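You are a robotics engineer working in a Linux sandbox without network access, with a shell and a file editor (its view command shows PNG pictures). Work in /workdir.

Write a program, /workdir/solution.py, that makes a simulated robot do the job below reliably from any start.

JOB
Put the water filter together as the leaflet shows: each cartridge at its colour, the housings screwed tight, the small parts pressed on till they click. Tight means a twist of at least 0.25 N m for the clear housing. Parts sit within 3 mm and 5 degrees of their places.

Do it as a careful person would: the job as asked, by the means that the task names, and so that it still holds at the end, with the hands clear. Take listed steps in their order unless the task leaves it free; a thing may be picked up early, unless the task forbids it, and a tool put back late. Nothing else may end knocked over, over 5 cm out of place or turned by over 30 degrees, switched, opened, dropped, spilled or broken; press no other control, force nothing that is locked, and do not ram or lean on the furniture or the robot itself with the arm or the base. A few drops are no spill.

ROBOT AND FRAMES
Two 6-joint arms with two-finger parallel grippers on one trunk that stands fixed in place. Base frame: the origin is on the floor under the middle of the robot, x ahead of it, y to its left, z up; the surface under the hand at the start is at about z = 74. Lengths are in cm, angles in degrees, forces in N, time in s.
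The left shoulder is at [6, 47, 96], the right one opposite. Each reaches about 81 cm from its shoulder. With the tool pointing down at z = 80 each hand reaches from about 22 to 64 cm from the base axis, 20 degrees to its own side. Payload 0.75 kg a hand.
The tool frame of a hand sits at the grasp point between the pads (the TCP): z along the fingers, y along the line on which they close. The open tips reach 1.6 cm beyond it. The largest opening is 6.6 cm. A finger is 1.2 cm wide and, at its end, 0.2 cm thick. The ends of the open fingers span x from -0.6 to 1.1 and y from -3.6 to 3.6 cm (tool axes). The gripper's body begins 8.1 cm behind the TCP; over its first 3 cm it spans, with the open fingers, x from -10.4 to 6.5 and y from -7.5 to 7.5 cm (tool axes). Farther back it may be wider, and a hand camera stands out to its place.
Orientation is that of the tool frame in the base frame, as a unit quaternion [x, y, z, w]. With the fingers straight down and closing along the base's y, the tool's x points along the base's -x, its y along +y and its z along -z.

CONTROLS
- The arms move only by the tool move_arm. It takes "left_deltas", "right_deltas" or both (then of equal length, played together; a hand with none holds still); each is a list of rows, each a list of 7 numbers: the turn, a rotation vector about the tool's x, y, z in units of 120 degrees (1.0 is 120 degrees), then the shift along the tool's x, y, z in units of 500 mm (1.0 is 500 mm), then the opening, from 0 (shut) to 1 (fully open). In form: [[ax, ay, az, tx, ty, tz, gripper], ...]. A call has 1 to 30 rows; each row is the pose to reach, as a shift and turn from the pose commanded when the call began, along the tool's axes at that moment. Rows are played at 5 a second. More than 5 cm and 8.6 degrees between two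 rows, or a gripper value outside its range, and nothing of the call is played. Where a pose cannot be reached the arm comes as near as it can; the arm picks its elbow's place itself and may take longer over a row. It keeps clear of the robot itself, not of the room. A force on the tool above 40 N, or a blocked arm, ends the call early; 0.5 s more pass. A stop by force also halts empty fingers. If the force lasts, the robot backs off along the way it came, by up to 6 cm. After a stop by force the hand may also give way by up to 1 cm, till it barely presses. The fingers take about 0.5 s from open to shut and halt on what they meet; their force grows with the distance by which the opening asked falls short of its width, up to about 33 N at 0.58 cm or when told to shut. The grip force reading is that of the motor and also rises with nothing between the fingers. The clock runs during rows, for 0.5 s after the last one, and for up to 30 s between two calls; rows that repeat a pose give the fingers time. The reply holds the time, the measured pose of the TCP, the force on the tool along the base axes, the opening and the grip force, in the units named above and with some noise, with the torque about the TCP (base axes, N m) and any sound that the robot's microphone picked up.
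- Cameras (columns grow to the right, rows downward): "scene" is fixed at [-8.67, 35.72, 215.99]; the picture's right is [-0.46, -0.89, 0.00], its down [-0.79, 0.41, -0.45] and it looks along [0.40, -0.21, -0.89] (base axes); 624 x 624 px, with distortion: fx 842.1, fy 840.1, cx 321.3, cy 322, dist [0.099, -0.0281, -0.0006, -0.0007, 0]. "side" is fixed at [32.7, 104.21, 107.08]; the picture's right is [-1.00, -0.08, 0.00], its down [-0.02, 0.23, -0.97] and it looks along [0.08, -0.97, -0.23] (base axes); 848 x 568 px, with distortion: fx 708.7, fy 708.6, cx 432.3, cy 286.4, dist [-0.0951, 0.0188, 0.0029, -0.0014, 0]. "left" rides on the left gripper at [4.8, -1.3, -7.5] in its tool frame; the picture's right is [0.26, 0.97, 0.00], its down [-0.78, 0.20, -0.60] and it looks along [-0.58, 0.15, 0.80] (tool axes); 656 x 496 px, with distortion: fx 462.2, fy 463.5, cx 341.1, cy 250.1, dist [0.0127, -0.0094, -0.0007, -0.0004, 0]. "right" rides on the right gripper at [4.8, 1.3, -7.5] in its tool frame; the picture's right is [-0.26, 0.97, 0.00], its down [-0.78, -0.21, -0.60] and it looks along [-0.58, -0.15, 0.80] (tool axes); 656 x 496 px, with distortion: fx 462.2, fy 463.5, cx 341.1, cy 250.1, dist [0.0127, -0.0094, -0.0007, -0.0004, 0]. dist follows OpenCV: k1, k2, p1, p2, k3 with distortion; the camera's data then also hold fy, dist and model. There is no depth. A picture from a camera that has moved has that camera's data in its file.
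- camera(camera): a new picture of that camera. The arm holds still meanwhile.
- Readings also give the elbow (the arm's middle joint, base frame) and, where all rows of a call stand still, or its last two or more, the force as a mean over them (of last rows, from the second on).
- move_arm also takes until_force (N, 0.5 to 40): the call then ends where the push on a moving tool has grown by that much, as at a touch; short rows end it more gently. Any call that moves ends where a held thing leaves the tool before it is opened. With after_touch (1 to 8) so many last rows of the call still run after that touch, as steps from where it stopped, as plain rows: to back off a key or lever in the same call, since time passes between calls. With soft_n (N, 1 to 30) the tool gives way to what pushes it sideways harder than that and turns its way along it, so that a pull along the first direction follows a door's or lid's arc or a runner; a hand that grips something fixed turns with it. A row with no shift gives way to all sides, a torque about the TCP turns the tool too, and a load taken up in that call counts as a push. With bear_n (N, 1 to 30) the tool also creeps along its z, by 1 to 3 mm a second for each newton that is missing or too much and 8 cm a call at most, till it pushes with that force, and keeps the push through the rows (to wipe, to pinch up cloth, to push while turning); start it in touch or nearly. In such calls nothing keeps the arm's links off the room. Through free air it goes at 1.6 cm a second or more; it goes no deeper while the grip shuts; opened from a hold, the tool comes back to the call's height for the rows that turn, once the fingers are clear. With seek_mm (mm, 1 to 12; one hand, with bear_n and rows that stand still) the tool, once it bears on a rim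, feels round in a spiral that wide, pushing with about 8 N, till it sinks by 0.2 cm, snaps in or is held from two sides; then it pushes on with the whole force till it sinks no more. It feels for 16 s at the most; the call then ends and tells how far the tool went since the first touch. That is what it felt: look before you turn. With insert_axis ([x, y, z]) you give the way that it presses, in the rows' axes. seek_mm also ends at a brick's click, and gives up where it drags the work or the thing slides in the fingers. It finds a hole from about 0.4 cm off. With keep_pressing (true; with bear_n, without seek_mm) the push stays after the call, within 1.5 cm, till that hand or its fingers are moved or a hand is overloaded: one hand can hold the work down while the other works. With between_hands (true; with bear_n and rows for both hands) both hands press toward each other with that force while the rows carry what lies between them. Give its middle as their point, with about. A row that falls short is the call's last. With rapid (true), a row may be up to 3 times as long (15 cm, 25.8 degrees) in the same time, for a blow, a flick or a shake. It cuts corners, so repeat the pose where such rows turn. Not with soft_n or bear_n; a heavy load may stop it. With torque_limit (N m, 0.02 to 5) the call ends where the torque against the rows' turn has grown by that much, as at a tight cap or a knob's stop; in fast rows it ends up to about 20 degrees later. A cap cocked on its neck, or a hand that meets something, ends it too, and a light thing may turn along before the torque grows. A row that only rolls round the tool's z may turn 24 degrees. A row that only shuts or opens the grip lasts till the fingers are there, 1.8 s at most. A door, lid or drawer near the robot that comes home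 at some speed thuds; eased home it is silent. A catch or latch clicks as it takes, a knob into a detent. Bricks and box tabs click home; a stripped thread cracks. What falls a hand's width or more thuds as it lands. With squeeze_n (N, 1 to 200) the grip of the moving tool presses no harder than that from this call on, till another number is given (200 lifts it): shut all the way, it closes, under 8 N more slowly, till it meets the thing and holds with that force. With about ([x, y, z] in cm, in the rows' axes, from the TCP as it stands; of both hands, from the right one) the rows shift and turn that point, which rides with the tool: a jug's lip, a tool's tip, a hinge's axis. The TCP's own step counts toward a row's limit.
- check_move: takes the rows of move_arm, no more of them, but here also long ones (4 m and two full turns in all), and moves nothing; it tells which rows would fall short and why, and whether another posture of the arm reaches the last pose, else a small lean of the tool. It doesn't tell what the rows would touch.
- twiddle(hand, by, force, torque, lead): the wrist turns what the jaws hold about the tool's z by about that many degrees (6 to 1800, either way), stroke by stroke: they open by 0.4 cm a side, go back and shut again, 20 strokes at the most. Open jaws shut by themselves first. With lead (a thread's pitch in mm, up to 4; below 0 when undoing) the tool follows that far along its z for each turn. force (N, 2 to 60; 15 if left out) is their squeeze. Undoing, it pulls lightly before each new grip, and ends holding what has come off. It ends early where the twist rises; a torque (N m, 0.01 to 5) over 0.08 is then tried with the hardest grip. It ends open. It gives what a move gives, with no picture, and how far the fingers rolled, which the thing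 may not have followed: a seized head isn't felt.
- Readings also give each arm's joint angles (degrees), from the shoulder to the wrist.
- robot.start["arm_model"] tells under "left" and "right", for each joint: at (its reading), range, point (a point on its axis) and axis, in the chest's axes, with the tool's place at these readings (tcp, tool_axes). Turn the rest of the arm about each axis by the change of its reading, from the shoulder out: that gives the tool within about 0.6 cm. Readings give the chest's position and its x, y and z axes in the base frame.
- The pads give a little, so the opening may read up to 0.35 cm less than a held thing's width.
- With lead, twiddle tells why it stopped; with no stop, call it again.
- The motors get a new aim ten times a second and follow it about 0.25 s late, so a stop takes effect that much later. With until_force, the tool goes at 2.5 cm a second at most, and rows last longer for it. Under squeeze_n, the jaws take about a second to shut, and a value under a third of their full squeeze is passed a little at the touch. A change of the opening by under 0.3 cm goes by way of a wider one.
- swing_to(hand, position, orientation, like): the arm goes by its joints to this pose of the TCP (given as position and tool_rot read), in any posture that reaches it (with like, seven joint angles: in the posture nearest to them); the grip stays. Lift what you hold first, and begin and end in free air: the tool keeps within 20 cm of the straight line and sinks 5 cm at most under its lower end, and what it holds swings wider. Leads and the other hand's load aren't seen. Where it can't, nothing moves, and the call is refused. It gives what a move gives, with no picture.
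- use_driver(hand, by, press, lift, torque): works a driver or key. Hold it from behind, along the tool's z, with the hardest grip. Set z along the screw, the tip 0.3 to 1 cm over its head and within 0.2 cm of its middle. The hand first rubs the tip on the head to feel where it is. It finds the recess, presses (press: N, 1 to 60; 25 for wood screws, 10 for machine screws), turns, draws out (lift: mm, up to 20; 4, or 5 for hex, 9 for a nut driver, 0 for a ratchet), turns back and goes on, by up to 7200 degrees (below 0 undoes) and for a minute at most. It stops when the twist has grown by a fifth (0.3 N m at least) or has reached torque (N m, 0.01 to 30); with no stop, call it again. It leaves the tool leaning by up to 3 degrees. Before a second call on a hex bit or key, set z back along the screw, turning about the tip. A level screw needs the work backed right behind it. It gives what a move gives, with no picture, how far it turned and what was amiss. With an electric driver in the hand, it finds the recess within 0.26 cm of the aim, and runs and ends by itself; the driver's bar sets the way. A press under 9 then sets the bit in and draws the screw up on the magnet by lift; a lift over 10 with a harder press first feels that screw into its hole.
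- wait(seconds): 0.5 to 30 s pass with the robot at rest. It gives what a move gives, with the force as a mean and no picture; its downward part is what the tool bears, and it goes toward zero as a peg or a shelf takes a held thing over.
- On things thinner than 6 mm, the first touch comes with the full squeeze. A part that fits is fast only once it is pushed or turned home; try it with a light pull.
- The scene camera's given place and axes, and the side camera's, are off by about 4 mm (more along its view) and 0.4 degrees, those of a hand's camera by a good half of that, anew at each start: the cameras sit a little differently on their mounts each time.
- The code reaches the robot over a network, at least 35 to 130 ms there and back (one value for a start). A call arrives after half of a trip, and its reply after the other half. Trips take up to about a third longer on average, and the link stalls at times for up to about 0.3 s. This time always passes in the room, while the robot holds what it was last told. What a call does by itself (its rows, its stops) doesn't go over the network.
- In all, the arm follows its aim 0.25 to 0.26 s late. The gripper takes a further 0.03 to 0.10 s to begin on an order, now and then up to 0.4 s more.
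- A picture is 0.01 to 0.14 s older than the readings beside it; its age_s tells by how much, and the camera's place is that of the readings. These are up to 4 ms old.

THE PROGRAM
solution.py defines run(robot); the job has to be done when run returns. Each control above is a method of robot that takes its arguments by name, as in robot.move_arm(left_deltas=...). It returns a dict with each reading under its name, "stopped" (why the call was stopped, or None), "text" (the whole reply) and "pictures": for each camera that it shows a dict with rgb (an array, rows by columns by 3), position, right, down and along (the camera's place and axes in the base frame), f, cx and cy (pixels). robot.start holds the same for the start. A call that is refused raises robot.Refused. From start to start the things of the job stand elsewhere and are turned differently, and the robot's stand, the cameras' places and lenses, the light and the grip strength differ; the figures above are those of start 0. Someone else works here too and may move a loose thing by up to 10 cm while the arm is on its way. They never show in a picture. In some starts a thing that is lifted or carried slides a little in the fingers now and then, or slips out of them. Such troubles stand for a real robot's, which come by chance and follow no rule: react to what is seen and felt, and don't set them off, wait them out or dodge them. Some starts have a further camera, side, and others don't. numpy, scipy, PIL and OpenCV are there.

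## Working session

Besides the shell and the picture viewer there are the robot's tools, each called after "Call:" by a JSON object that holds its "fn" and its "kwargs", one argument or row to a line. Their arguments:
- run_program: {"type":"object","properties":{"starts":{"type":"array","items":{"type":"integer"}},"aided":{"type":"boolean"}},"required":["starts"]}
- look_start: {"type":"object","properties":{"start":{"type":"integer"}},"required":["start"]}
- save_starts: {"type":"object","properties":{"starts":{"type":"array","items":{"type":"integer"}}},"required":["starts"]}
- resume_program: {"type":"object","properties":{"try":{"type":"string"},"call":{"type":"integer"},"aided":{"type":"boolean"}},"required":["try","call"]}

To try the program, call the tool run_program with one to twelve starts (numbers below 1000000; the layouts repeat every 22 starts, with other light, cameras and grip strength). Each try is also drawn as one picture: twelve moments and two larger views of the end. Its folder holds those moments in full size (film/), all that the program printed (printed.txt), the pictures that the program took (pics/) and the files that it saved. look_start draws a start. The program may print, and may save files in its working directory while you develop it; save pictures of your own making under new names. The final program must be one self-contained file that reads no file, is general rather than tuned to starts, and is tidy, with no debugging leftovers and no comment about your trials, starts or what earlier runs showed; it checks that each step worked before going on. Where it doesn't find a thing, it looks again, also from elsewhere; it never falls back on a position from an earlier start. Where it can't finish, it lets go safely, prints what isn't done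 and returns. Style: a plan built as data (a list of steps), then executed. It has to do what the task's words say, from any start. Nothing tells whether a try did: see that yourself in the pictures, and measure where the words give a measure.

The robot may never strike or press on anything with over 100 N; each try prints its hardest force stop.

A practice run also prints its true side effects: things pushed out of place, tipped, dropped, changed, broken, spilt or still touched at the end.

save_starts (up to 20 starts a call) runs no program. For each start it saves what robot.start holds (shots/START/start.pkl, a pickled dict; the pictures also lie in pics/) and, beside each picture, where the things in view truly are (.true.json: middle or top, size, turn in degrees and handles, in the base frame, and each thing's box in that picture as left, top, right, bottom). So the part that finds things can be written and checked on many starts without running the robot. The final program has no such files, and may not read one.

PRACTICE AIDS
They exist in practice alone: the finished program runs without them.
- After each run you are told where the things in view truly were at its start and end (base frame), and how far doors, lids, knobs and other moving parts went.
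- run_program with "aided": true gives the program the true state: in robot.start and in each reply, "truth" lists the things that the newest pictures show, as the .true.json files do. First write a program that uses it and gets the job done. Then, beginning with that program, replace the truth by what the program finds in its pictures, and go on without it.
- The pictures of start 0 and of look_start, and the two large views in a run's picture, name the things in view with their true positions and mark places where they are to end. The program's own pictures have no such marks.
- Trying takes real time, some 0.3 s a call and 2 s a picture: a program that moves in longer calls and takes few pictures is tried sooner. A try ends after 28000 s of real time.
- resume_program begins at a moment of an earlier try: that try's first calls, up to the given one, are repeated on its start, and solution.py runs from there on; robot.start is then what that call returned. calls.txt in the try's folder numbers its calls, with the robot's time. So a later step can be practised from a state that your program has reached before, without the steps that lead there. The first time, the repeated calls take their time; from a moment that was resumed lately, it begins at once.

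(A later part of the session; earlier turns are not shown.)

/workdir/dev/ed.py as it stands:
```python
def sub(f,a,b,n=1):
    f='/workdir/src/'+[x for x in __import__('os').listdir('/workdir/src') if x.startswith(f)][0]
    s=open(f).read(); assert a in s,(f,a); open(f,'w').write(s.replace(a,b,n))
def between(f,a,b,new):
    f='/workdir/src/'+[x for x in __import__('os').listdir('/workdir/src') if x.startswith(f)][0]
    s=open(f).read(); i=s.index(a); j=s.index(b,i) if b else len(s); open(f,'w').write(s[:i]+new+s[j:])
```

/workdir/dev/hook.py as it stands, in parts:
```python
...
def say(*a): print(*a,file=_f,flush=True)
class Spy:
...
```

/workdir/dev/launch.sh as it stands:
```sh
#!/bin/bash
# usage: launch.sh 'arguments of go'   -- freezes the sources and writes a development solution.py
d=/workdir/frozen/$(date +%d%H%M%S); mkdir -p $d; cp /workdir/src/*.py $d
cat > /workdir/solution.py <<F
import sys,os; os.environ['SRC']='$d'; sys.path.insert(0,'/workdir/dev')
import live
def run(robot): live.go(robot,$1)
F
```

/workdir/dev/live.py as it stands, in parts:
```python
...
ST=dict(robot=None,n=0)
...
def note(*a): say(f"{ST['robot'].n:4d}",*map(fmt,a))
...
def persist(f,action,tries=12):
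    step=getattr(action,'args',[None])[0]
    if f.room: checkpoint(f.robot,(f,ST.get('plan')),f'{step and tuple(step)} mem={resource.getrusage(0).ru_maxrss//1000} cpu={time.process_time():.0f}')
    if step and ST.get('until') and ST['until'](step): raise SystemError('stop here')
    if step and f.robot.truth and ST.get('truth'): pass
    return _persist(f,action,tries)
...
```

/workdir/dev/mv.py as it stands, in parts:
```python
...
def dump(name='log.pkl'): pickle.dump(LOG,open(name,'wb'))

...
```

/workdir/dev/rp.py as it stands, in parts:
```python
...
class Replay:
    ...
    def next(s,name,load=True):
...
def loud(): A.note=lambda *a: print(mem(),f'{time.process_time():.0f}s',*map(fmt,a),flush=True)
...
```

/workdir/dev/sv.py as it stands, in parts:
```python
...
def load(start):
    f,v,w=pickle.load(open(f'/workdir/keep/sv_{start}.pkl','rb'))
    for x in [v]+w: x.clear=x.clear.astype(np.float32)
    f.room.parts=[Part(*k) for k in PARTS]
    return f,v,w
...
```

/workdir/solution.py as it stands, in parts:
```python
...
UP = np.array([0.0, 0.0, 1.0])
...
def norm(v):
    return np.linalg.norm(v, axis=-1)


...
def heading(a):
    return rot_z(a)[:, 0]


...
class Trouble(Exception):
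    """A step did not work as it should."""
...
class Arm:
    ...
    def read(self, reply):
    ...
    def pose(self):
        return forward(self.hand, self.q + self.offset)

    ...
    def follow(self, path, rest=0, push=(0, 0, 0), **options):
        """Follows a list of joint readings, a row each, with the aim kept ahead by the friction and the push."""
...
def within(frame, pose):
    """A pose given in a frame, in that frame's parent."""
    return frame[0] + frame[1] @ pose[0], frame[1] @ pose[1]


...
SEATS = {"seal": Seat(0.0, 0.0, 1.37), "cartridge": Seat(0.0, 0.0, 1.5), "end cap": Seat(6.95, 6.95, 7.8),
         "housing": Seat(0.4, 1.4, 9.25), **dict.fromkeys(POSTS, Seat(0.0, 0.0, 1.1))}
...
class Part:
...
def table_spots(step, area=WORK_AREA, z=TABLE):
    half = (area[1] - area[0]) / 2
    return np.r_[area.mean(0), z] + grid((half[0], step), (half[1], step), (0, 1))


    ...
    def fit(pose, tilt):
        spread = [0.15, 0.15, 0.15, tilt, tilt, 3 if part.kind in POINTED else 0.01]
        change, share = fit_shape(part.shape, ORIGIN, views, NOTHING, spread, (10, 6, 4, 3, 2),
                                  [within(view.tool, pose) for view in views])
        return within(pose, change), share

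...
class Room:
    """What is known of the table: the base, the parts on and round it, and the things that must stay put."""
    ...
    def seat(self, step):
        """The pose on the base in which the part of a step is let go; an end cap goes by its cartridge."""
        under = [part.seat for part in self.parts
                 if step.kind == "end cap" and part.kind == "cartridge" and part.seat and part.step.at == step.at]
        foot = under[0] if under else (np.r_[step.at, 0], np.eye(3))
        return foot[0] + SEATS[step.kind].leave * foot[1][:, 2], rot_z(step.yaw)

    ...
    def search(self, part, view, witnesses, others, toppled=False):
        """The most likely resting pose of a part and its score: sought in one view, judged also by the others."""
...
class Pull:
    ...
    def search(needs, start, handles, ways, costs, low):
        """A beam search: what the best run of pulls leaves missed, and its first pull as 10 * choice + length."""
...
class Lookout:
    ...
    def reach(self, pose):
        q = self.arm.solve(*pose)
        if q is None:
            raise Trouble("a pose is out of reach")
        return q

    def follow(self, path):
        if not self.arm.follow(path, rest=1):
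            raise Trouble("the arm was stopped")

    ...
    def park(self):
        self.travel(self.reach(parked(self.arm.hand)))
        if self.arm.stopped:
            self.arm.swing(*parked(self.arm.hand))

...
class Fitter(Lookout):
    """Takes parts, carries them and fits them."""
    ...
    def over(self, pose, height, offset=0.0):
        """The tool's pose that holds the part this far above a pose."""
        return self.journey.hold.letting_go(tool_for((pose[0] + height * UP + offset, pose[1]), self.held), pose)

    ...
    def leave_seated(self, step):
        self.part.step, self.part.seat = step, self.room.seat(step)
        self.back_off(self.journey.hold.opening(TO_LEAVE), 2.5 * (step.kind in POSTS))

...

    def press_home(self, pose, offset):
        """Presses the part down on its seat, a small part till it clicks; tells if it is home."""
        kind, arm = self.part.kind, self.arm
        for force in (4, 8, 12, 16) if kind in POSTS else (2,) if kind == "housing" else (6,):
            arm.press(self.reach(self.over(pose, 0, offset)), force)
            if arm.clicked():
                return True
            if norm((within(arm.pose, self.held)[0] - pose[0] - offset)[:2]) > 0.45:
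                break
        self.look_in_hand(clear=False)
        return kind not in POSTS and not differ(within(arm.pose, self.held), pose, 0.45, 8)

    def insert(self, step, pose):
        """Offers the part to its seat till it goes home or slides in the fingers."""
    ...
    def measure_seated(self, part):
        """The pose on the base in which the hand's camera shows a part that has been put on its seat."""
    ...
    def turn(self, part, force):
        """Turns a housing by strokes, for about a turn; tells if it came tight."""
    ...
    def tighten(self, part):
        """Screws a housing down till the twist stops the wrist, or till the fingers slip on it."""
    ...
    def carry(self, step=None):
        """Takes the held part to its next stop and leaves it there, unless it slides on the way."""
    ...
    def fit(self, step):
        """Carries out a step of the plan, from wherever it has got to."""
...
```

```bash
cd /workdir; cat dev/rp.py; echo ------; cat runs/038_start222/solution.py; echo -----; cat dev/all.py; cat dev/ed.py; ls runs/035_start222 | head -30; ls runs/035_start222/pics | head; cat src/i_plan.py | sed -n 1,200p
```

```text
# development only: replays the replies of a recorded run
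import sys,resource,glob; sys.path.insert(0,'/workdir/dev')
import all as A
from all import *
class Replay:
    class Refused(Exception): pass
    def __init__(s,run,n=0):
        s.d=glob.glob(f'/workdir/runs/{run}')[0]; s.f=open(s.d+'/calls.pkl','rb'); s.n=-1; s.files={c:sorted(glob.glob(f'{s.d}/pics/*_{c}*.png'),key=lambda p:int(p.split('/')[-1].split('_')[0])) for c in ('left','right','scene','side')}; s.start=s.next('start')
        while s.n<n: s.next(None,False)
    def next(s,name,load=True):
        at=s.f.tell(); k,kw,o=pickle.load(s.f)
        if name=='swing_to' and k!=name: s.f.seek(at); return s.last
        s.n+=1
        for c,d in o.get('pictures',{}).items():
            p=s.files[c].pop(0)
            if load: d['rgb']=cv2.imread(p)[...,::-1].copy()
        if name=='move_arm' and k=='camera': return s.next(name,load)
        assert name in(k,None),(k,name,s.n)
        if k!='camera': s.last=o
        return o
    def __getattr__(s,name): return lambda **kw: s.next(name)
def fmt(x):
    if isinstance(x,(float,np.floating)): return f'{x:.2f}'
    if isinstance(x,np.ndarray): return '['+' '.join(fmt(v) for v in x)+']'
    if isinstance(x,(tuple,list)): return '('+' '.join(fmt(v) for v in x)+')'
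    return str(x)
def mem(): return resource.getrusage(0).ru_maxrss//1000
def loud(): A.note=lambda *a: print(mem(),f'{time.process_time():.0f}s',*map(fmt,a),flush=True)
def scene_of(run,n,f):
    d=json.load(open(glob.glob(f'/workdir/runs/{run}/pics/{n:03d}_scene.json')[0])); return d
if __name__=='__main__':
    loud(); r=Replay(sys.argv[1]); f=Fitter(r); print(mem())
    for nm in ('calibrate','track_features','find_base','fit_base','find_leaflet'):
        def w(g,nm=nm):
            def h(*a,**k):
                o=g(*a,**k); print('  ',nm,mem()); return o
            return h
        setattr(A,nm,w(getattr(A,nm)))
    print(f.survey(),mem())
------
def run(robot):
    o=robot.move_arm(**{'right_deltas': [[-1.491019662956458e-05, -0.0036755844908019893, -0.00039031687024708027, -0.006242620139245587, 9.03391018355852e-05, -0.004286022229049069, 0.0], [-2.614561210348046e-05, -0.0073511377766938635, -0.0007808093253985541, -0.0124647673386238, 0.00018134417835938177, -0.008611958303574248, 0.0], [-3.370899971504774e-05, -0.011026656698583055, -0.0011714565385008923, -0.018666174556575776, 0.00027301845913946075, -0.012977708267739004, 0.0]]}); print(o['right_position'],o['right_contact_force'],o.get('heard'))
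    o=robot.move_arm(**{'right_deltas': [[0.0, 0.0, 0.0, 0.0, 0.0, 0.0, 1.0]]}); print(o['right_position'],o['right_contact_force'],o.get('heard'))
    o=robot.move_arm(**{'right_deltas': [[-0.0011057605286608875, -0.011472331112908716, 0.0004229118671428516, -0.02073746336630071, 0.0003617678370729139, -0.03594161320395979, 1.0], [-0.0010767764090875078, -0.01130926743372071, 0.0008202583601916172, -0.020157310073328834, -8.150942360281783e-05, -0.05163934070340516, 1.0], [-0.0009676902841647923, -0.011128232013856997, 0.0009164366606555113, -0.019579520409853786, -0.0003623060790234917, -0.06732584990652579, 1.0], [-0.0008986160891570537, -0.010946568367006752, 0.0009732383969321232, -0.019015957464884506, -0.0004970963251615709, -0.08300673849169225, 1.0], [-0.0008523976869242313, -0.010764687401436986, 0.0010090093334959652, -0.018465421168515298, -0.0005570962679511671, -0.09868453169185605, 1.0], [-0.0008523976869242313, -0.010764687401436986, 0.0010090093334959652, -0.018465421168515298, -0.0005570962679511671, -0.09868453169185605, 1.0]]}); print(o['right_position'],o['right_contact_force'],o.get('heard'))
-----
# development only: loads the source parts into this module
import glob as _g, pickle, time, sys, json, types, os
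_SRC=os.environ.get('SRC','/workdir/src')
def note(*a): pass
def shot(*a): pass
for _f in sorted(_g.glob(_SRC+'/*.py')): exec(compile(open(_f).read(),_f,'exec'))
np.set_printoptions(precision=2,suppress=True,linewidth=220)
def bright(v,g=.75): return np.clip((v.rgb/np.asarray(v.white))**g*235,0,255).astype(np.uint8)[...,::-1].copy()
def loadw(run,n):
    d=pickle.load(open(_g.glob(f'/workdir/runs/{run}*/w{n:04d}.pkl')[0],'rb')); v=View.__new__(View); v.__dict__.update(d); v.rgb=cv2.imdecode(d['png'],1)
    hid=np.zeros(v.rgb.shape[:2],np.uint8); p,R=v.tool
    for side in (-1,1):
        for a,b in itertools.pairwise(finger_corners(v.opening,side)): cv2.fillConvexPoly(hid,cv2.convexHull(v.project(p+np.linspace(a,b,5).reshape(-1,3)@R.T).round().astype(np.int32)),1)
    v.clear=1-cv2.dilate(hid,np.ones((7,7),np.uint8)).astype(np.float32); return v
def over(v,Ts,text=''):
    im=bright(v)
    for T in Ts:
        for p in v.project(outline(v,T,np.vstack(Ts),6)[0]): cv2.circle(im,tuple((p*8).round().astype(int)),8,(255,0,255),-1,cv2.LINE_AA,3)
    im=im[::-1,::-1].copy(); cv2.putText(im,text,(5,20),0,.6,(0,255,255),2); return im
def sheet(ims,cols,name='/workdir/pics/s.png'):
    ims=list(ims)
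    while len(ims)%cols: ims.append(ims[0]*0)
    cv2.imwrite(name,np.vstack([np.hstack(ims[i:i+cols]) for i in range(0,len(ims),cols)]))
def sub(f,a,b,n=1):
    f='/workdir/src/'+[x for x in __import__('os').listdir('/workdir/src') if x.startswith(f)][0]
    s=open(f).read(); assert a in s,(f,a); open(f,'w').write(s.replace(a,b,n))
def between(f,a,b,new):
    f='/workdir/src/'+[x for x in __import__('os').listdir('/workdir/src') if x.startswith(f)][0]
    s=open(f).read(); i=s.index(a); j=s.index(b,i) if b else len(s); open(f,'w').write(s[:i]+new+s[j:])
calls.pkl
calls.txt
ck_1058.pkl
ck_108.pkl
ck_1090.pkl
ck_190.pkl
ck_222.pkl
ck_253.pkl
ck_284.pkl
ck_321.pkl
ck_356.pkl
ck_394.pkl
ck_40.pkl
ck_464.pkl
ck_639.pkl
ck_76.pkl
ck_785.pkl
ck_862.pkl
ck_948.pkl
ck_985.pkl
film
film.png
log.txt
pics
printed.txt
solution.py
v0046_locate.jpg
v0050_locate.jpg
v0056_held.jpg
v0059_held.jpg
000_left.json
000_left.png
000_right.json
000_right.png
000_scene.json
000_scene.png
000_side.json
000_side.png
003_scene.json
003_scene.png


# ---------------------------------------------------------------- keeping clear

def box_gap(*beyond):
    """The distance from a box, given how far points lie beyond each pair of its faces."""
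    return np.sqrt(sum(np.maximum(d, 0) ** 2 for d in beyond)) + np.minimum(functools.reduce(np.maximum, beyond), 0)


def tube_gap(points, tubes):
    axis, length = unit(tubes[:, 3:6] - tubes[:, :3]), norm(tubes[:, 3:6] - tubes[:, :3])
    along = points @ axis.T - (tubes[:, :3] * axis).sum(1)
    apart = (points ** 2).sum(1)[:, None] - 2 * points @ tubes[:, :3].T + (tubes[:, :3] ** 2).sum(1)
    radial = np.sqrt(np.maximum(apart - along ** 2, 0))
    return box_gap(radial - tubes[:, 6], np.abs(along - length / 2) - length / 2).min(initial=9)


def finger_gap(points, opening):
    """The least distance of points in the tool frame from the fingers."""
    x, y, z = points[(np.abs(points - [0, 0, -3]) < [6, 9.5, 8]).all(1)].T
    low, high, inner, outer = (np.interp(-z, -FINGER[:, 0], FINGER[:, k]) for k in range(1, 5))
    side = np.abs(y) - opening / 2
    return box_gap(np.maximum(low - x, x - high), np.maximum(inner - side, side - outer),
                   np.maximum(z - FINGER[0, 0], FINGER[-1, 0] - z)).min(initial=9)


def body_gap(points, hand):
    """The least distance of points in the tool frame from the rail, the bracket, the wrist and the camera."""
    x, y, z = points[(np.abs(points - [-2, 0, -15]) < [13, 11, 12]).all(1)].T
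    y = y if hand == "right" else -y
    return min(gap.min(initial=9) for gap in (
        box_gap(np.abs(x) - np.interp(np.abs(y), [3, 7.5], [3.3, 2.2]), np.abs(y) - 7.5, np.abs(z + 9.6) - 1.5),
        box_gap(np.abs(x + 7) - 4, np.abs(y) - 2.2, np.abs(z + 11.75) - 2.25),
        box_gap(np.hypot(x, y) - 3.5, np.abs(z + 16.5) - 7),
        np.sqrt((x - 5.4) ** 2 + (y - 1.45) ** 2 + np.maximum(z + 8.3, 0) ** 2 + np.minimum(z + 11, 0) ** 2) - 1.4))


BODY_CORNERS = np.array([(x, side * y, z) for side in (-1, 1) for x, y, z in (
    (6.6, 2.0, -7.4), (6.8, 2.0, -11), (2.2, 7.5, -8.1), (-2.2, 7.5, -8.1), (-11, 2.2, -9.5), (-11, 2.2, -14))])


def heights(p, R, opening):
    """The lowest point of the fingers and of the gripper's body, for a pose or for a stack of poses."""
    fingers = np.array([finger_corners(opening, side) for side in (-1, 1)]).reshape(-1, 3)
    return [p[..., 2] + (R[..., 2, :] @ corners.T).min(-1) for corners in (fingers, BODY_CORNERS)]


def forearm(hand, q):
    points = chain(hand, q)[2]
    return np.array([[*points[2], *points[3], 3.5, 0, 0, 1]])


def clearance(arm, q, points, floor, opening, load):
    """How far the arm, with the tubes that it carries, is from the points and the table in this posture."""
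    p, R = forward(arm.hand, q + arm.offset)
    local, carried = (points - p) @ R, placed(load, (p, R))
    near = local[norm(local) < 19]
    slope = norm(unit(carried[:, 3:6] - carried[:, :3])[:, :2])
    lowest = (np.minimum(carried[:, 2], carried[:, 5]) - carried[:, 6] * slope).min(initial=200)
    return min(finger_gap(near, opening), body_gap(local, arm.hand), tube_gap(near, load),
               tube_gap(points[points[:, 2] > floor + 8], forearm(arm.hand, q + arm.offset)),
               min(lowest, *heights(p, R, opening)) - floor)


def raised(arm, q, level, back=0):
    """A posture with the tool turned the same way, but back along its fingers and at this height at least;
    it is drawn in as far as need be."""
    p, R = forward(arm.hand, q + arm.offset)
    p = p - back * R[:, 2]
    inward = unit((shoulder(arm.hand) - p) * [1, 1, 0])
    poses = ((p + max(level - p[2], 0) * UP + drawn * inward, R) for drawn in range(24))
    return next((found for found in itertools.starmap(arm.solve, poses) if found is not None), q)


def route(arm, goal, points, floor, load):
    """Joint readings that lead to the goal, as low as the things on the table allow."""
    def gaps(path):
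        return np.array([clearance(arm, q, points, floor, arm.opening, load) for q in path])

    ends, best = np.minimum(gaps([arm.q, goal]), 3), (np.inf,)
    for level, back in itertools.product((0, 85, 90, 95, 101, 107, 113), (0, 7)):
        stops = [arm.q, raised(arm, arm.q, 0, back), raised(arm, arm.q, level, back),
                 raised(arm, goal, level, back), raised(arm, goal, 0, back), goal]
        legs = [(a, b) for a, b in itertools.pairwise(stops) if np.abs(b - a).max() > 0.05] or [(arm.q, goal)]
        fine = [q for a, b in legs for q in arm.arc(a, b, 2.0, 7.0)]
        steps = np.arange(1, len(fine) + 1)
        wanted = np.minimum(np.minimum(ends[0] + 0.4 * steps, ends[1] + 0.4 * steps[::-1]) - 0.5, 2.8)
        best = min(best, (max((wanted - gaps(fine)).max(), 0), level, legs), key=lambda item: item[0])
        if best[0] == 0:
            break
    if best[0] > 1.6:
        raise Trouble("there is no clear way")
    return [q for a, b in best[2] for q in arm.arc(a, b) + [b]][:-1]


# ---------------------------------------------------------------- choosing grasps

# Ways to hold each part: the height on it, its width there, the spot of the pads (x, z), and a cost.
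GRIPS = {"seal": [(0.19, 5.86, 0.35, 1.0, 0), (0.19, 5.86, 0.66, 1.45, 3)],
         "cartridge": [(5.2, 3.9, 0.3, 0.6, 0), (6.5, 3.9, 0.3, 1.1, 2)],
         "end cap": [(1.95, 1.74, 0.42, 1.25, 0), (1.0, 3.4, 0.3, 1.0, 4)],
         "housing": [(7.2, 5.56, 0.3, 0.6, 0), (8.5, 5.56, 0.3, 0.9, 1)],
         "drain cap": [(1.3, 1.94, 0.3, 1.0, 0), (1.7, 1.94, 0.42, 1.3, 1)],
         "elbow": [(1.8, 2.34, 0.3, 0.9, 0), (2.3, 2.34, 0.42, 1.25, 1)],
         "spout": [(5.4, 0.8, 0.3, 0.6, 0), (2.3, 3.6, 0.3, 0.9, 1), (9.0, 0.8, 0.3, 0.6, 5)],
         "knob": [(1.5, 2.92, 0.3, 0.9, 0)],
         "post": [(0.55, 0.9, 0.42, 1.25, 0)]}
TILTS = (0, 10, 18, 26, 34, 41, 48, 55, 61, 72, 90, 125, -50, -125)
SPINS = np.arange(0, 360, 10)
TO_PICK, TO_LEAVE = 2.4, 1.2  # how much wider than the part the fingers open
LIFT = 3.5  # how far a part goes straight up from the table
REGRASP = 5.0  # the cost of setting a part down and taking it anew


class Hold:
    """One way to hold a kind of part: the tool's poses in the part's frame, one for each spin round its axis."""

    def __init__(self, kind, grip, tilt):
        self.height, self.width, x, z, cost = grip
        self.kind, self.pad, self.tilt = kind, np.array([x, 0, z]), tilt
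        self.R = np.array([tool_rot(spin, tilt) for spin in SPINS])
        self.p = self.height * UP - self.R @ self.pad
        own = shell(SHAPES[kind], 0.3)
        wider = own[(norm(own[:, :2]) > self.width / 2 + 0.15)]
        self.cost = np.full(len(SPINS), cost + min(((tilt - 28) / 24) ** 2, 3.0))
        for k, (p, R) in enumerate(zip(self.p, self.R)):
            fingers = min(finger_gap((wider - p) @ R + [0, 0, back], opening)
                          for back, opening in ((0, self.width), (2, self.opening(TO_LEAVE)), (4, FULL_OPENING)))
            body = body_gap((own - p) @ R, "right")
            self.cost[k] += cramp(min(5 * (fingers - 0.2 * (kind == "elbow")), body)) / 2

    def opening(self, more):
        return min(self.width + more, FULL_OPENING)

    def under(self, tool, pose):
        """How far the fingertips stand out under a seal in this pose, for the tool's pose or poses."""
        return np.maximum(pose[0][2] - heights(*tool, self.width)[0], 0) * (self.kind == "seal")

    def letting_go(self, tool, pose):
        """The tool's pose or poses, raised till the fingertips are level with this pose of a seal."""
        return tool[0] + np.multiply.outer(self.under(tool, pose), UP), tool[1]


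@functools.cache
def holds(kind):
    return [Hold(kind, grip, tilt) for grip in GRIPS[kind] for tilt in TILTS]


def cramp(gap):
    return 6 * max(1 - gap / 2.5, 0) ** 2 if gap > 0.25 else np.inf


def stand_costs(arm, hold, p, R, points, room, rise, more, enough=None, anywhere=False):
    """The cost of each of several tool poses at which a part is taken or left. The tool goes `rise` straight up
    with the part, and back along its fingers without it. Only the `enough` easiest poses that work are judged.
    With `anywhere`, the arm's reach is left out of account."""
    opening, floor = hold.opening(more), room.floor
    ground = np.where(beyond_base(room.base, p) < 0, room.base[0][2], floor)
    moves = [(p, opening), (p - 4 * R[:, :, 2], opening), (p + rise * UP, hold.width)]
    q = np.array([inverse(arm.hand, at, R) - arm.offset for at, _ in moves])
    tips, body = heights(p, R, opening)
    cost = np.where((tips > ground - 0.2) & (body > floor + 0.5), 0.0 if anywhere else strain(q).max(0), np.inf)
    worked = 0
    for k in np.argsort(cost)[:np.isfinite(cost).sum()]:
        if worked == enough:
            cost[k] = np.inf
            continue
        above = points[points[:, 2] > min(tips[k], body[k] - 2.5) - 0.03]
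        beside = above[:, 2] > max(tips[k] - 0.03, ground[k] + 0.01)
        link = NOTHING if anywhere else forearm(arm.hand, q[0, k] + arm.offset)
        gap = min(body[k] - floor, tube_gap(above[above[:, 2] > floor + 8], link))
        for at, width in moves:
            if gap > 0.25:
                local = (above - at[k]) @ R[k]
                gap = min(gap, 2.5 * finger_gap(local[beside], width), body_gap(local, arm.hand))
        cost[k] += cramp(gap)
        worked += gap > 1.8
    return cost


def nearby(points, pose):
    return points[norm((points - pose[0])[:, :2]) < 32]


def all_stands(arms, kind, room, pose, points, rise, more, leaving=False, every=False):
    """The costs of taking or leaving a part in this pose, by arm, hold and spin."""
    points, enough = nearby(points, pose), None if every or kind in POINTED else 2
    costs = np.full((len(arms), len(holds(kind)), len(SPINS)), np.inf)
    for (i, arm), (j, hold) in itertools.product(enumerate(arms), enumerate(holds(kind))):
        if np.isfinite(hold.cost).any():
            tool = pose[0] + hold.p @ pose[1].T, pose[1] @ hold.R
            costs[i, j] = stand_costs(arm, hold, *(hold.letting_go(tool, pose) if leaving else tool),
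                                      points, room, rise, more, enough)
    return costs
```

```bash
cd /workdir; cat runs/035_start222/solution.py; cat > dev/t.py <<'E'
# replays a recorded run from a checkpoint up to a call and saves the fitter there
import sys,os,re
run,a,b=sys.argv[1],int(sys.argv[2]),int(sys.argv[3])
os.environ['SRC']=re.search(r"\['SRC'\]='([^']*)'",open(f'/workdir/runs/{run}/solution.py').read())[1]
sys.path.insert(0,'/workdir/dev')
from rp import *
import rp
r=Replay(run,a); loud()
class U(pickle.Unpickler):
    def persistent_load(s,i): return r
f,plan=U(open(f'/workdir/runs/{run}/ck_{a}.pkl','rb')).load()
class P(pickle.Pickler):
    def persistent_id(s,o): return 'robot' if o is r else None
step=next(s for s in plan if not any(p.seat and p.step==s for p in f.room.parts))
ls=Fitter.leave_seated
def stop(s,step):
    print('at',r.n,s.arm.pose[0]); P(open(f'/workdir/runs/{run}/mid_{r.n}.pkl','wb')).dump((f,plan,step)); sys.exit()
Fitter.leave_seated=stop
f.fit(step)
E
time dev/py dev/t.py 035_start222 394 426
```

```text
import sys,os; os.environ['SRC']='/workdir/frozen/23003954'; sys.path.insert(0,'/workdir/dev')
import live
def run(robot): live.go(robot,)Traceback (most recent call last):
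  File "/workdir/dev/t.py", line 8, in <module>
    r=Replay(run,a); loud()
  File "/workdir/dev/rp.py", line 8, in __init__
    s.d=glob.glob(f'/workdir/runs/{run}')[0]; s.f=open(s.d+'/calls.pkl','rb'); s.n=-1; s.files={c:sorted(glob.glob(f'{s.d}/pics/*_{c}*.png'),key=lambda p:int(p.split('/')[-1].split('_')[0])) for c in ('left','right','scene','side')}; s.start=s.next('start')
        ~~~~~~~~~~~~~~~~~~~~~~~~~~~~~~~~~^^^
IndexError: list index out of range

real	0m0.880s
user	0m0.515s
sys	0m0.099s
```

```bash
cd /workdir; cat > dev/mid.py <<'E'
# replays a recorded run from a checkpoint up to the next letting go and saves the fitter there
import sys,os,re
RUN,N0=sys.argv[1],int(sys.argv[2])
os.environ['SRC']=re.search(r"\['SRC'\]='([^']*)'",open(f'/workdir/runs/{RUN}/solution.py').read())[1]
sys.path.insert(0,'/workdir/dev')
from rp import *
r=Replay(RUN,N0); loud()
class U(pickle.Unpickler):
    def persistent_load(s,i): return r
f,plan=U(open(f'/workdir/runs/{RUN}/ck_{N0}.pkl','rb')).load()
class P(pickle.Pickler):
    def persistent_id(s,o): return 'robot' if o is r else None
step=next(s for s in plan if not any(p.seat and p.step==s for p in f.room.parts))
def stop(s,step):
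    print('at',r.n,s.arm.pose[0])
    with open(f'/workdir/runs/{RUN}/mid_{r.n}.pkl','wb') as o: P(o).dump((f,plan,step))
    sys.exit()
Fitter.leave_seated=stop
f.fit(step)
E
time dev/py dev/mid.py 035_start222 394; for r in 035_start201 030_start97; do grep -B14 -E "seated clear housing \[[-0-9. ]* -?0\.[01][0-9]\]" runs/$r/log.txt | grep -E "checkpoint|offer|press|home|seated|pick" | head -40; echo; done
```

```text
96 4s pick clear housing [47.92 -25.33 74.06] right 7.20 41 280 0.42 True
135 5s base [0.11 -0.21 0.01] 0.48 0.64
135 6s locate clear housing [-0.07 -0.13 -0.02] [0.00 -0.00 0.00] 0.68 0.72 1.00
141 6s room to grasp 2.18
142 7s locate clear housing [-0.13 -0.05 0.12] [0.00 -0.00 0.00] 0.57 0.49 0.61
142 7s room to grasp 2.33
142 7s come to grasp [-0.20 -0.06 -0.14] [-0.30 0.27 -0.15]
142 7s at grasp [-0.12 0.01 -0.06] [0.04 0.09 0.10] [-3.40 -3.10 0.40] 1.00
142 7s closed 5.44 5.56 [-0.13 -0.04 -0.06] [-0.09 0.04 0.07]
142 7s in hand [0.05 -0.03 0.12] [-0.00 0.00 0.00] 0.53 1
142 7s next stop 0.00 [58.28 -3.59 79.09] True
142 8s in hand [0.04 -0.01 -0.02] [-0.00 0.00 0.00] 0.51 1
142 8s offer [0.00 0.00 0.00] [0.05 0.03 7.20] 7.85 [0.20 1.20 0.60]
142 8s press 2 [-0.06 -0.06 -0.01] [-2.30 -1.70 6.30] 
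142 9s in hand [0.02 0.02 -0.03] [-0.00 0.00 0.00] 0.39 1
142 9s home? [-0.11 -0.07 -0.01] [0.00 0.00 1.00]
at 426 [58.07 -3.72 87.13]
 392 offer [0.00 0.00 0.00] [0.05 -0.10 7.51] 7.85 [0.10 -0.80 -0.10]
 396 press 2 [-0.10 -0.09 -0.06] [-2.30 -1.80 5.20] 
 397 home? [-0.13 -0.12 -0.06] [0.00 0.00 1.00]
 404 seated clear housing [0.08 -0.03 -0.06] [-0.11 -0.03 -0.00] 0.62 0.56
 445 seated clear housing [0.09 -0.11 -0.05] [-0.04 -0.02 0.00] 0.59 0.56
 545 seated clear housing [-0.06 -0.03 0.21] [-0.19 0.35 -0.00] 0.67 0.56
 576 seated clear housing [-0.03 -0.03 -0.02] [-0.38 0.30 -0.00] 0.63 0.52
 665 seated clear housing [-0.05 -0.03 0.53] [0.04 0.16 0.00] 0.66 0.57
 696 seated clear housing [-0.08 -0.06 0.14] [-0.16 0.25 -0.00] 0.65 0.59
 722 seated clear housing [-0.08 -0.04 -0.00] [-0.16 0.39 -0.00] 0.65 0.54

== checkpoint 560 t=799.7 real=997 ('housing', 'clear', (-12.0, 2.5), 0) mem=335 cpu=79
 560 pick clear housing [52.12 -47.72 73.71] right 7.20 48 240 0.97 True
 584 offer [0.00 0.00 0.00] [-0.11 0.03 7.30] 7.85 [0.40 0.10 0.40]
 589 press 2 [-0.03 -0.09 -0.08] [1.10 -0.80 3.30] 
 590 home? [-0.01 -0.07 -0.08] [0.00 0.00 1.00]
 597 seated clear housing [0.02 0.04 -0.09] [0.11 -0.08 -0.00] 0.73 0.65
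 638 seated clear housing [0.03 0.04 -0.10] [-0.13 -0.32 0.00] 0.70 0.58
 704 seated clear housing [-0.02 -0.00 0.46] [0.24 -0.00 0.00] 0.63 0.62
 735 seated clear housing [-0.01 -0.00 0.08] [0.20 -0.10 0.00] 0.62 0.57
 761 seated clear housing [-0.02 -0.02 -0.04] [0.11 0.01 0.00] 0.62 0.58
 828 seated clear housing [-0.06 -0.03 0.52] [0.16 -0.07 0.00] 0.68 0.50
 859 seated clear housing [-0.06 -0.04 0.17] [0.30 0.01 0.00] 0.61 0.55
 885 seated clear housing [-0.05 -0.02 -0.01] [0.57 -0.11 0.00] 0.60 0.51

real	0m9.159s
user	0m8.796s
sys	0m0.171s
```

```bash
cd /workdir; cp -r src keep/src_036b; cat > /tmp/e.py <<'E'
import sys; sys.path.insert(0,'/workdir/dev')
from ed import *
sub('l_','''    def press_home(self, pose, offset):
        """Presses the part down on its seat, a small part till it clicks; tells if it is home."""
        kind, arm = self.part.kind, self.arm
''','''    def rub_in(self, pose):
        """Rubs a housing round on its socket, so that it does not come to rest on the rim of the thread."""
        spiral = [0.25 * np.sin(np.radians(way / 4)) * heading(way) for way in range(30, 721, 30)]
        self.arm.follow([self.reach(self.over(pose, 0, offset)) for offset in spiral], 1, -5 * UP)

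    def press_home(self, pose, offset):
        """Presses the part down on its seat, a small part till it clicks; tells if it is home."""
        kind, arm = self.part.kind, self.arm
''')
E
python /tmp/e.py
cat > dev/x1.py <<'E'
import live
from live import *
def go(robot,mode):
    robot=live.ST['robot']=Spy(robot); robot.n=426
    class U(pickle.Unpickler):
        def persistent_load(s,i): return robot
    f,plan,step=U(open('/workdir/runs/035_start222/mid_426.pkl','rb')).load()
    for p in f.room.parts: p.handled=bool(p.seat); p.refusals=0
    f.room.first_places=np.zeros((0,3)); f.room.changed=table_spots(1.0); f.room.first_view=None; Room.note_changes=lambda *a:None
    live.ST['plan']=plan
    pose=within(f.room.base,f.room.seat(step)); arm=f.arm
    try:
        if mode=='rub':
            for way in range(30,721,30):
                o=0.25*np.sin(np.radians(way/4))*heading(way)
                arm.follow([f.reach(f.over(pose,0,o))],0,-5*UP)
                note(way,o,within(arm.pose,f.held)[0]-pose[0],arm.force)
            f.leave_seated(step)
        if mode=='rub2':
            f.rub_in(pose); note(within(arm.pose,f.held)[0]-pose[0],arm.force); f.leave_seated(step)
        if mode=='fall':
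            f.leave_seated(step)
            A.persist(f,functools.partial(f.fit,step)); f.park()
    except BaseException: say(traceback.format_exc())
E
dev/launch.sh ""; sed -i 's/import live/import x1/; s/live.go(robot,)/x1.go(robot,"rub")/' solution.py; cat solution.py
```

```text
import sys,os; os.environ['SRC']='/workdir/frozen/23033406'; sys.path.insert(0,'/workdir/dev')
import x1
def run(robot): x1.go(robot,"rub")
```

Call:
{"fn": "resume_program", "kwargs": {
  "try": "035_start222",
  "call": 426
}}

```text
start 222: the program ran to its end; ended at 693 s after 27 calls; force stops 0; side effects: none; picture: runs/039_start222/film.png
truly, at the start (base frame, cm): filter base middle [60.6, 8.5, 76.7], turned 92.0 degrees; red seal middle [43.5, 42.7, 75.8], turned 95.0 degrees; sediment cartridge middle [38.2, 27.2, 77.9], turned -34.0 degrees; blue end cap middle [71.7, 38.2, 75.1], turned 18.0 degrees; red seal middle [52.5, 43.5, 75.8], turned 95.0 degrees; carbon cartridge middle [49.6, 30.6, 77.9], turned 111.0 degrees; blue end cap middle [44.8, 12.8, 75.2], turned -169.0 degrees; red seal middle [61.4, 44.3, 75.8], turned 95.0 degrees; mineral cartridge middle [60.6, 32.7, 77.9], turned 157.0 degrees; blue end cap middle [43.7, -16.2, 75.1], turned -64.0 degrees; clear housing middle [48.0, -25.5, 78.8], turned -67.0 degrees; clear housing middle [55.4, -14.3, 78.8], turned 92.0 degrees; clear housing middle [61.1, -24.8, 78.8], turned -169.0 degrees; swan neck spout middle [45.2, 2.5, 81.8], turned 134.0 degrees; flow knob middle [68.4, -18.2, 75.2], turned 112.0 degrees; green inlet elbow middle [44.2, -7.8, 75.5], turned 180.0 degrees
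truly, at the end (base frame, cm): filter base middle [60.6, 8.5, 76.7], turned 92.0 degrees; red seal middle [57.9, 13.4, 77.8], turned 33.0 degrees; sediment cartridge middle [58.5, -3.6, 81.5], turned -143.0 degrees; blue end cap middle [58.1, 5.0, 85.7], turned -24.0 degrees; red seal middle [58.4, -3.7, 77.8], turned 137.0 degrees; carbon cartridge middle [58.2, 4.9, 81.5], turned -28.0 degrees; blue end cap middle [57.8, 13.4, 85.7], turned -52.0 degrees; red seal middle [58.2, 4.9, 77.8], turned 140.0 degrees; mineral cartridge middle [57.8, 13.4, 81.5], turned 139.0 degrees; blue end cap middle [58.5, -3.6, 85.7], turned 58.0 degrees; clear housing middle [58.1, -3.5, 83.8], turned 24.0 degrees; clear housing middle [55.4, -14.3, 78.8], turned 92.0 degrees; clear housing middle [61.1, -24.8, 78.8], turned -169.0 degrees; swan neck spout middle [45.2, 2.5, 81.8], turned 134.0 degrees; flow knob middle [68.4, -18.2, 75.2], turned 112.0 degrees; green inlet elbow middle [44.2, -7.6, 75.5], turned 179.0 degrees
```

```bash
cd /workdir; cat runs/039_start222/log.txt | cut -c1-200
```

```text
 427 30 [0.03 0.02 0.00] [-0.37 0.22 -0.03] [-2.80 -2.10 7.20]
 428 60 [0.03 0.06 0.00] [-0.35 0.22 -0.03] [-4.00 -3.50 7.00]
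 429 90 [0.00 0.10 0.00] [-0.36 0.22 -0.02] [-3.70 -3.90 9.10]
 430 120 [-0.06 0.11 0.00] [-0.36 0.23 -0.03] [-3.00 -4.20 6.90]
 431 150 [-0.13 0.08 0.00] [-0.35 0.23 -0.04] [3.60 3.80 8.60]
 432 180 [-0.18 0.00 0.00] [-0.49 0.18 -0.00] [6.80 4.70 3.90]
 433 210 [-0.17 -0.10 0.00] [-0.59 0.14 -0.02] [6.10 5.60 3.70]
 434 240 [-0.11 -0.19 0.00] [-0.59 0.09 -0.02] [3.90 4.20 7.00]
 435 270 [-0.00 -0.23 0.00] [-0.60 0.06 -0.02] [-6.00 -4.00 9.60]
 436 300 [0.12 -0.21 0.00] [-0.53 0.14 -0.05] [-7.10 -5.60 9.30]
 437 330 [0.21 -0.12 0.00] [-0.46 0.18 -0.05] [-5.80 -4.70 9.20]
 438 360 [0.25 -0.00 0.00] [-0.33 0.25 -0.03] [-6.40 -5.90 9.40]
 439 390 [0.21 0.12 0.00] [-0.31 0.26 -0.03] [-5.40 -5.90 9.00]
 440 420 [0.12 0.21 0.00] [-0.29 0.26 -0.03] [-5.00 -4.40 7.70]
 441 450 [0.00 0.23 0.00] [-0.29 0.26 -0.04] [-0.30 0.70 9.60]
 442 480 [-0.11 0.19 0.00] [-0.44 0.21 -0.04] [6.90 5.70 4.10]
 443 510 [-0.17 0.10 0.00] [-0.49 0.21 -0.03] [6.70 5.70 3.80]
 444 540 [-0.18 0.00 0.00] [-0.61 0.16 -0.01] [6.40 5.30 3.90]
 445 570 [-0.13 -0.08 0.00] [-0.60 0.17 -0.04] [-2.80 -4.70 9.10]
 446 600 [-0.06 -0.11 0.00] [-0.61 0.16 -0.04] [-3.20 -4.00 10.10]
 447 630 [-0.00 -0.10 0.00] [-0.55 0.20 -0.04] [-7.60 -5.70 9.40]
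 448 660 [0.03 -0.06 0.00] [-0.50 0.22 -0.03] [-6.40 -6.30 8.90]
 449 690 [0.03 -0.02 0.00] [-0.49 0.23 -0.04] [-3.50 -3.20 7.40]
 450 720 [0.00 -0.00 0.00] [-0.46 0.24 -0.04] [-1.10 0.10 10.30]
```

```bash
cd /workdir; sed -i "s/^    pose=within(f.room.base,f.room.seat(step)); arm=f.arm/    arm=f.arm; pose=within(f.room.base,f.room.seat(step))[0],rot_z(bearing(within(arm.pose,f.held)[1][:,0]))/" dev/x1.py; grep -n "pose=" dev/x1.py
```

```text
11:    arm=f.arm; pose=within(f.room.base,f.room.seat(step))[0],rot_z(bearing(within(arm.pose,f.held)[1][:,0]))
```

Call:
{"fn": "resume_program", "kwargs": {
  "try": "035_start222",
  "call": 426
}}

```text
start 222: the program ran to its end; ended at 693 s after 27 calls; force stops 0; side effects: none; picture: runs/040_start222/film.png
truly, at the start (base frame, cm): filter base middle [60.6, 8.5, 76.7], turned 92.0 degrees; red seal middle [43.5, 42.7, 75.8], turned 95.0 degrees; sediment cartridge middle [38.2, 27.2, 77.9], turned -34.0 degrees; blue end cap middle [71.7, 38.2, 75.1], turned 18.0 degrees; red seal middle [52.5, 43.5, 75.8], turned 95.0 degrees; carbon cartridge middle [49.6, 30.6, 77.9], turned 111.0 degrees; blue end cap middle [44.8, 12.8, 75.2], turned -169.0 degrees; red seal middle [61.4, 44.3, 75.8], turned 95.0 degrees; mineral cartridge middle [60.6, 32.7, 77.9], turned 157.0 degrees; blue end cap middle [43.7, -16.2, 75.1], turned -64.0 degrees; clear housing middle [48.0, -25.5, 78.8], turned -67.0 degrees; clear housing middle [55.4, -14.3, 78.8], turned 92.0 degrees; clear housing middle [61.1, -24.8, 78.8], turned -169.0 degrees; swan neck spout middle [45.2, 2.5, 81.8], turned 134.0 degrees; flow knob middle [68.4, -18.2, 75.2], turned 112.0 degrees; green inlet elbow middle [44.2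, -7.8, 75.5], turned 180.0 degrees
truly, at the end (base frame, cm): filter base middle [60.4, 8.3, 76.7], turned 92.0 degrees; red seal middle [57.7, 13.3, 77.8], turned 32.0 degrees; sediment cartridge middle [58.2, -3.7, 81.5], turned -144.0 degrees; blue end cap middle [58.0, 4.9, 85.7], turned -25.0 degrees; red seal middle [58.2, -3.8, 77.8], turned 137.0 degrees; carbon cartridge middle [58.0, 4.9, 81.5], turned -29.0 degrees; blue end cap middle [57.7, 13.3, 85.7], turned -53.0 degrees; red seal middle [58.0, 4.8, 77.8], turned 140.0 degrees; mineral cartridge middle [57.7, 13.3, 81.5], turned 139.0 degrees; blue end cap middle [58.2, -3.7, 85.7], turned 57.0 degrees; clear housing middle [58.2, -3.7, 83.7], turned 55.0 degrees; clear housing middle [55.4, -14.3, 78.8], turned 92.0 degrees; clear housing middle [61.1, -24.8, 78.8], turned -169.0 degrees; swan neck spout middle [45.2, 2.5, 81.8], turned 134.0 degrees; flow knob middle [68.4, -18.2, 75.2], turned 112.0 degrees; green inlet elbow middle [44.2, -7.6, 75.5], turned 179.0 degrees
```

```bash
cd /workdir; cat runs/040_start222/log.txt | cut -c1-200
```

```text
 427 30 [0.03 0.02 0.00] [-0.10 -0.06 -0.03] [-2.20 -0.70 6.00]
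 428 60 [0.03 0.06 0.00] [-0.10 -0.06 -0.03] [-1.90 -1.50 6.50]
 429 90 [0.00 0.10 0.00] [-0.10 -0.06 -0.03] [-2.30 -2.10 5.70]
 430 120 [-0.06 0.11 0.00] [-0.12 -0.07 -0.03] [-2.00 -1.50 7.30]
 431 150 [-0.13 0.08 0.00] [-0.16 -0.09 -0.04] [-3.00 -2.00 5.40]
 432 180 [-0.18 0.00 0.00] [-0.34 -0.22 -0.05] [6.60 4.50 4.30]
 433 210 [-0.17 -0.10 0.00] [-0.35 -0.26 -0.05] [1.80 2.40 3.20]
 434 240 [-0.11 -0.19 0.00] [-0.35 -0.26 -0.06] [-2.20 -0.80 6.20]
 435 270 [-0.00 -0.23 0.00] [-0.34 -0.26 -0.06] [-2.00 -0.80 5.90]
 436 300 [0.12 -0.21 0.00] [-0.30 -0.23 -0.07] [-6.00 -5.60 7.40]
 437 330 [0.21 -0.12 0.00] [-0.23 -0.21 -0.05] [-6.80 -4.40 8.60]
 438 360 [0.25 -0.00 0.00] [-0.10 -0.13 -0.02] [-6.30 -5.20 8.70]
 439 390 [0.21 0.12 0.00] [-0.05 -0.10 -0.02] [-4.70 -5.30 7.60]
 440 420 [0.12 0.21 0.00] [-0.05 -0.09 -0.02] [-4.20 -3.50 6.70]
 441 450 [0.00 0.23 0.00] [-0.01 0.03 -0.12] [4.30 4.20 9.40]
 442 480 [-0.11 0.19 0.00] [-0.03 0.03 -0.10] [9.70 7.60 -0.50]
 443 510 [-0.17 0.10 0.00] [-0.05 0.02 -0.09] [11.40 9.50 -2.20]
 444 540 [-0.18 0.00 0.00] [-0.14 0.00 -0.08] [16.40 12.40 -0.20]
 445 570 [-0.13 -0.08 0.00] [-0.18 -0.01 -0.07] [15.50 13.00 -0.40]
 446 600 [-0.06 -0.11 0.00] [-0.25 -0.04 -0.09] [7.00 7.20 -1.70]
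 447 630 [-0.00 -0.10 0.00] [-0.24 -0.04 -0.11] [1.50 2.30 4.30]
 448 660 [0.03 -0.06 0.00] [-0.22 -0.03 -0.12] [-0.10 0.10 4.70]
 449 690 [0.03 -0.02 0.00] [-0.22 -0.04 -0.11] [-0.80 -0.30 4.50]
 450 720 [0.00 -0.00 0.00] [-0.22 -0.03 -0.11] [-1.50 -0.80 5.00]
```

```bash
cd /workdir; cat > /tmp/e.py <<'E'
import sys; sys.path.insert(0,'/workdir/dev')
from ed import *
between('l_','''    def tighten(self, part):''','''    def carry(self''','''    def tighten(self, part):
        """Screws a housing down till the twist stops the wrist. One that a turn neither lowers nor tightens
        is not on its thread, and counts as loose again."""
        seat, tight, before = SEATS[part.kind], False, np.inf
        for _ in range(8):
            found = self.measure_seated(part)
            height = found[0][2]
            down = height < seat.end + 0.15
            if down and tight:
                return
            askew = norm(found[0][:2] - part.step.at) > 0.5 or found[1][2, 2] < 0.995
            if askew or height > max(seat.leave, before) - 0.12 or down and before < seat.end + 0.15:
                part.seat, part.pose = None, within(self.room.base, found)
                raise Trouble("the housing has not caught its thread")
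            part.seat = np.r_[part.step.at, height], np.eye(3)
            tight, before = self.turn(part, 5 if height > seat.leave - 0.15 else 2), height
        raise Trouble("the housing does not come tight")

''')
E
python /tmp/e.py; dev/launch.sh ""; sed -i 's/import live/import x1/; s/live.go(robot,)/x1.go(robot,"fall")/' solution.py
cat > /tmp/st.py <<'E'
import glob,re,numpy as np
rows=[]
for d in sorted(glob.glob('/workdir/runs/03[0-6]_*/log.txt')):
    L=open(d).read().split('\n'); last=None
    for i,l in enumerate(L):
        if 'pick ' in l: hand='right' if ' right ' in l else 'left'
        m=re.search(r'press 2 \[(.*?)\] \[(.*?)\]',l)
        if m: pr=[float(x) for x in m[1].split()]; fz=float(m[2].split()[2]); last='p'
        m=re.search(r'home\? \[(.*?)\]',l)
        if m and last=='p': ho=[float(x) for x in m[1].split()]; last='h'
        m=re.search(r'seated clear housing \[(.*?)\]',l)
        if m and last=='h':
            s=[float(x) for x in m[1].split()]; last=None; rows.append((d.split('/')[3],hand,*ho,fz,*s))
for r in sorted(rows,key=lambda r:r[-1])[:8]: print(r)
a=np.array([r[2:] for r in rows]); print(len(a))
print('home z',np.histogram(a[:,2],np.arange(-.3,.2,.03)))
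print('seated z',np.histogram(a[:,6],np.arange(.6,1.3,.04)))
print('home xy',np.percentile(np.hypot(a[:,0],a[:,1]),[10,50,90,100]))
print('seated xy',np.percentile(np.hypot(a[:,4],a[:,5]),[10,50,90,100]))
E
python /tmp/st.py
```

```text
('030_start97', 'right', -0.01, -0.07, -0.08, 3.3, 0.02, 0.04, -0.09)
('035_start201', 'right', -0.13, -0.12, -0.06, 5.2, 0.08, -0.03, -0.06)
('035_start222', 'right', -0.11, -0.07, -0.01, 6.3, 0.06, -0.03, 0.02)
('036_start233', 'right', -0.07, -0.13, -0.17, 5.2, 0.07, -0.04, 0.81)
('030_start99', 'left', -0.05, 0.22, -0.03, 4.2, -0.15, -0.08, 0.82)
('032_start124', 'right', -0.01, 0.02, -0.14, 4.0, -0.04, -0.01, 0.83)
('033_start135', 'left', 0.03, -0.01, -0.19, 5.5, -0.03, 0.0, 0.83)
('036_start233', 'right', 0.11, -0.05, -0.23, 3.0, -0.03, 0.03, 0.83)
146
home z (array([ 0,  1,  2,  5, 10, 33, 27, 31, 18,  9,  2,  4,  3,  0,  1,  0]), array([-3.00000000e-01, -2.70000000e-01, -2.40000000e-01, -2.10000000e-01,
       -1.80000000e-01, -1.50000000e-01, -1.20000000e-01, -9.00000000e-02,
       -6.00000000e-02, -3.00000000e-02, -2.77555756e-16,  3.00000000e-02,
        6.00000000e-02,  9.00000000e-02,  1.20000000e-01,  1.50000000e-01,
        1.80000000e-01]))
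seated z (array([ 0,  0,  0,  0,  0,  9, 36, 64, 26,  7,  0,  0,  0,  0,  1,  0,  0]), array([0.6 , 0.64, 0.68, 0.72, 0.76, 0.8 , 0.84, 0.88, 0.92, 0.96, 1.  ,
       1.04, 1.08, 1.12, 1.16, 1.2 , 1.24, 1.28]))
home xy [0.03162278 0.08031129 0.15537863 0.23769729]
seated xy [0.01414214 0.04242641 0.09219544 0.31906112]
```

Call:
{"fn": "resume_program", "kwargs": {
  "try": "035_start222",
  "call": 426
}}

```text
start 222: the program ran to its end; ended at 1145 s after 259 calls; force stops 0; side effects: none; picture: runs/041_start222/film.png
truly, at the start (base frame, cm): filter base middle [60.6, 8.5, 76.7], turned 92.0 degrees; red seal middle [43.5, 42.7, 75.8], turned 95.0 degrees; sediment cartridge middle [38.2, 27.2, 77.9], turned -34.0 degrees; blue end cap middle [71.7, 38.2, 75.1], turned 18.0 degrees; red seal middle [52.5, 43.5, 75.8], turned 95.0 degrees; carbon cartridge middle [49.6, 30.6, 77.9], turned 111.0 degrees; blue end cap middle [44.8, 12.8, 75.2], turned -169.0 degrees; red seal middle [61.4, 44.3, 75.8], turned 95.0 degrees; mineral cartridge middle [60.6, 32.7, 77.9], turned 157.0 degrees; blue end cap middle [43.7, -16.2, 75.1], turned -64.0 degrees; clear housing middle [48.0, -25.5, 78.8], turned -67.0 degrees; clear housing middle [55.4, -14.3, 78.8], turned 92.0 degrees; clear housing middle [61.1, -24.8, 78.8], turned -169.0 degrees; swan neck spout middle [45.2, 2.5, 81.8], turned 134.0 degrees; flow knob middle [68.4, -18.2, 75.2], turned 112.0 degrees; green inlet elbow middle [44.2, -7.8, 75.5], turned 180.0 degrees
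truly, at the end (base frame, cm): filter base middle [60.2, 8.1, 76.7], turned 91.0 degrees; red seal middle [57.7, 13.1, 77.8], turned 32.0 degrees; sediment cartridge middle [58.0, -3.9, 81.5], turned -144.0 degrees; blue end cap middle [57.9, 4.7, 85.7], turned -25.0 degrees; red seal middle [58.0, -3.9, 77.8], turned 94.0 degrees; carbon cartridge middle [57.8, 4.6, 81.5], turned -29.0 degrees; blue end cap middle [57.7, 13.2, 85.7], turned -53.0 degrees; red seal middle [57.9, 4.6, 77.8], turned 139.0 degrees; mineral cartridge middle [57.7, 13.1, 81.5], turned 138.0 degrees; blue end cap middle [58.1, -3.9, 85.7], turned 58.0 degrees; clear housing middle [33.5, -15.2, 78.8], turned -113.0 degrees; clear housing middle [57.9, -3.9, 82.8], turned 154.0 degrees; clear housing middle [61.1, -24.8, 78.8], turned -169.0 degrees; swan neck spout middle [45.2, 2.5, 81.8], turned 134.0 degrees; flow knob middle [68.4, -18.2, 75.2], turned 112.0 degrees; green inlet elbow middle [44.2, -7.6, 75.5], turned 179.0 degrees
Trying again: the housing has not caught its thread.
```

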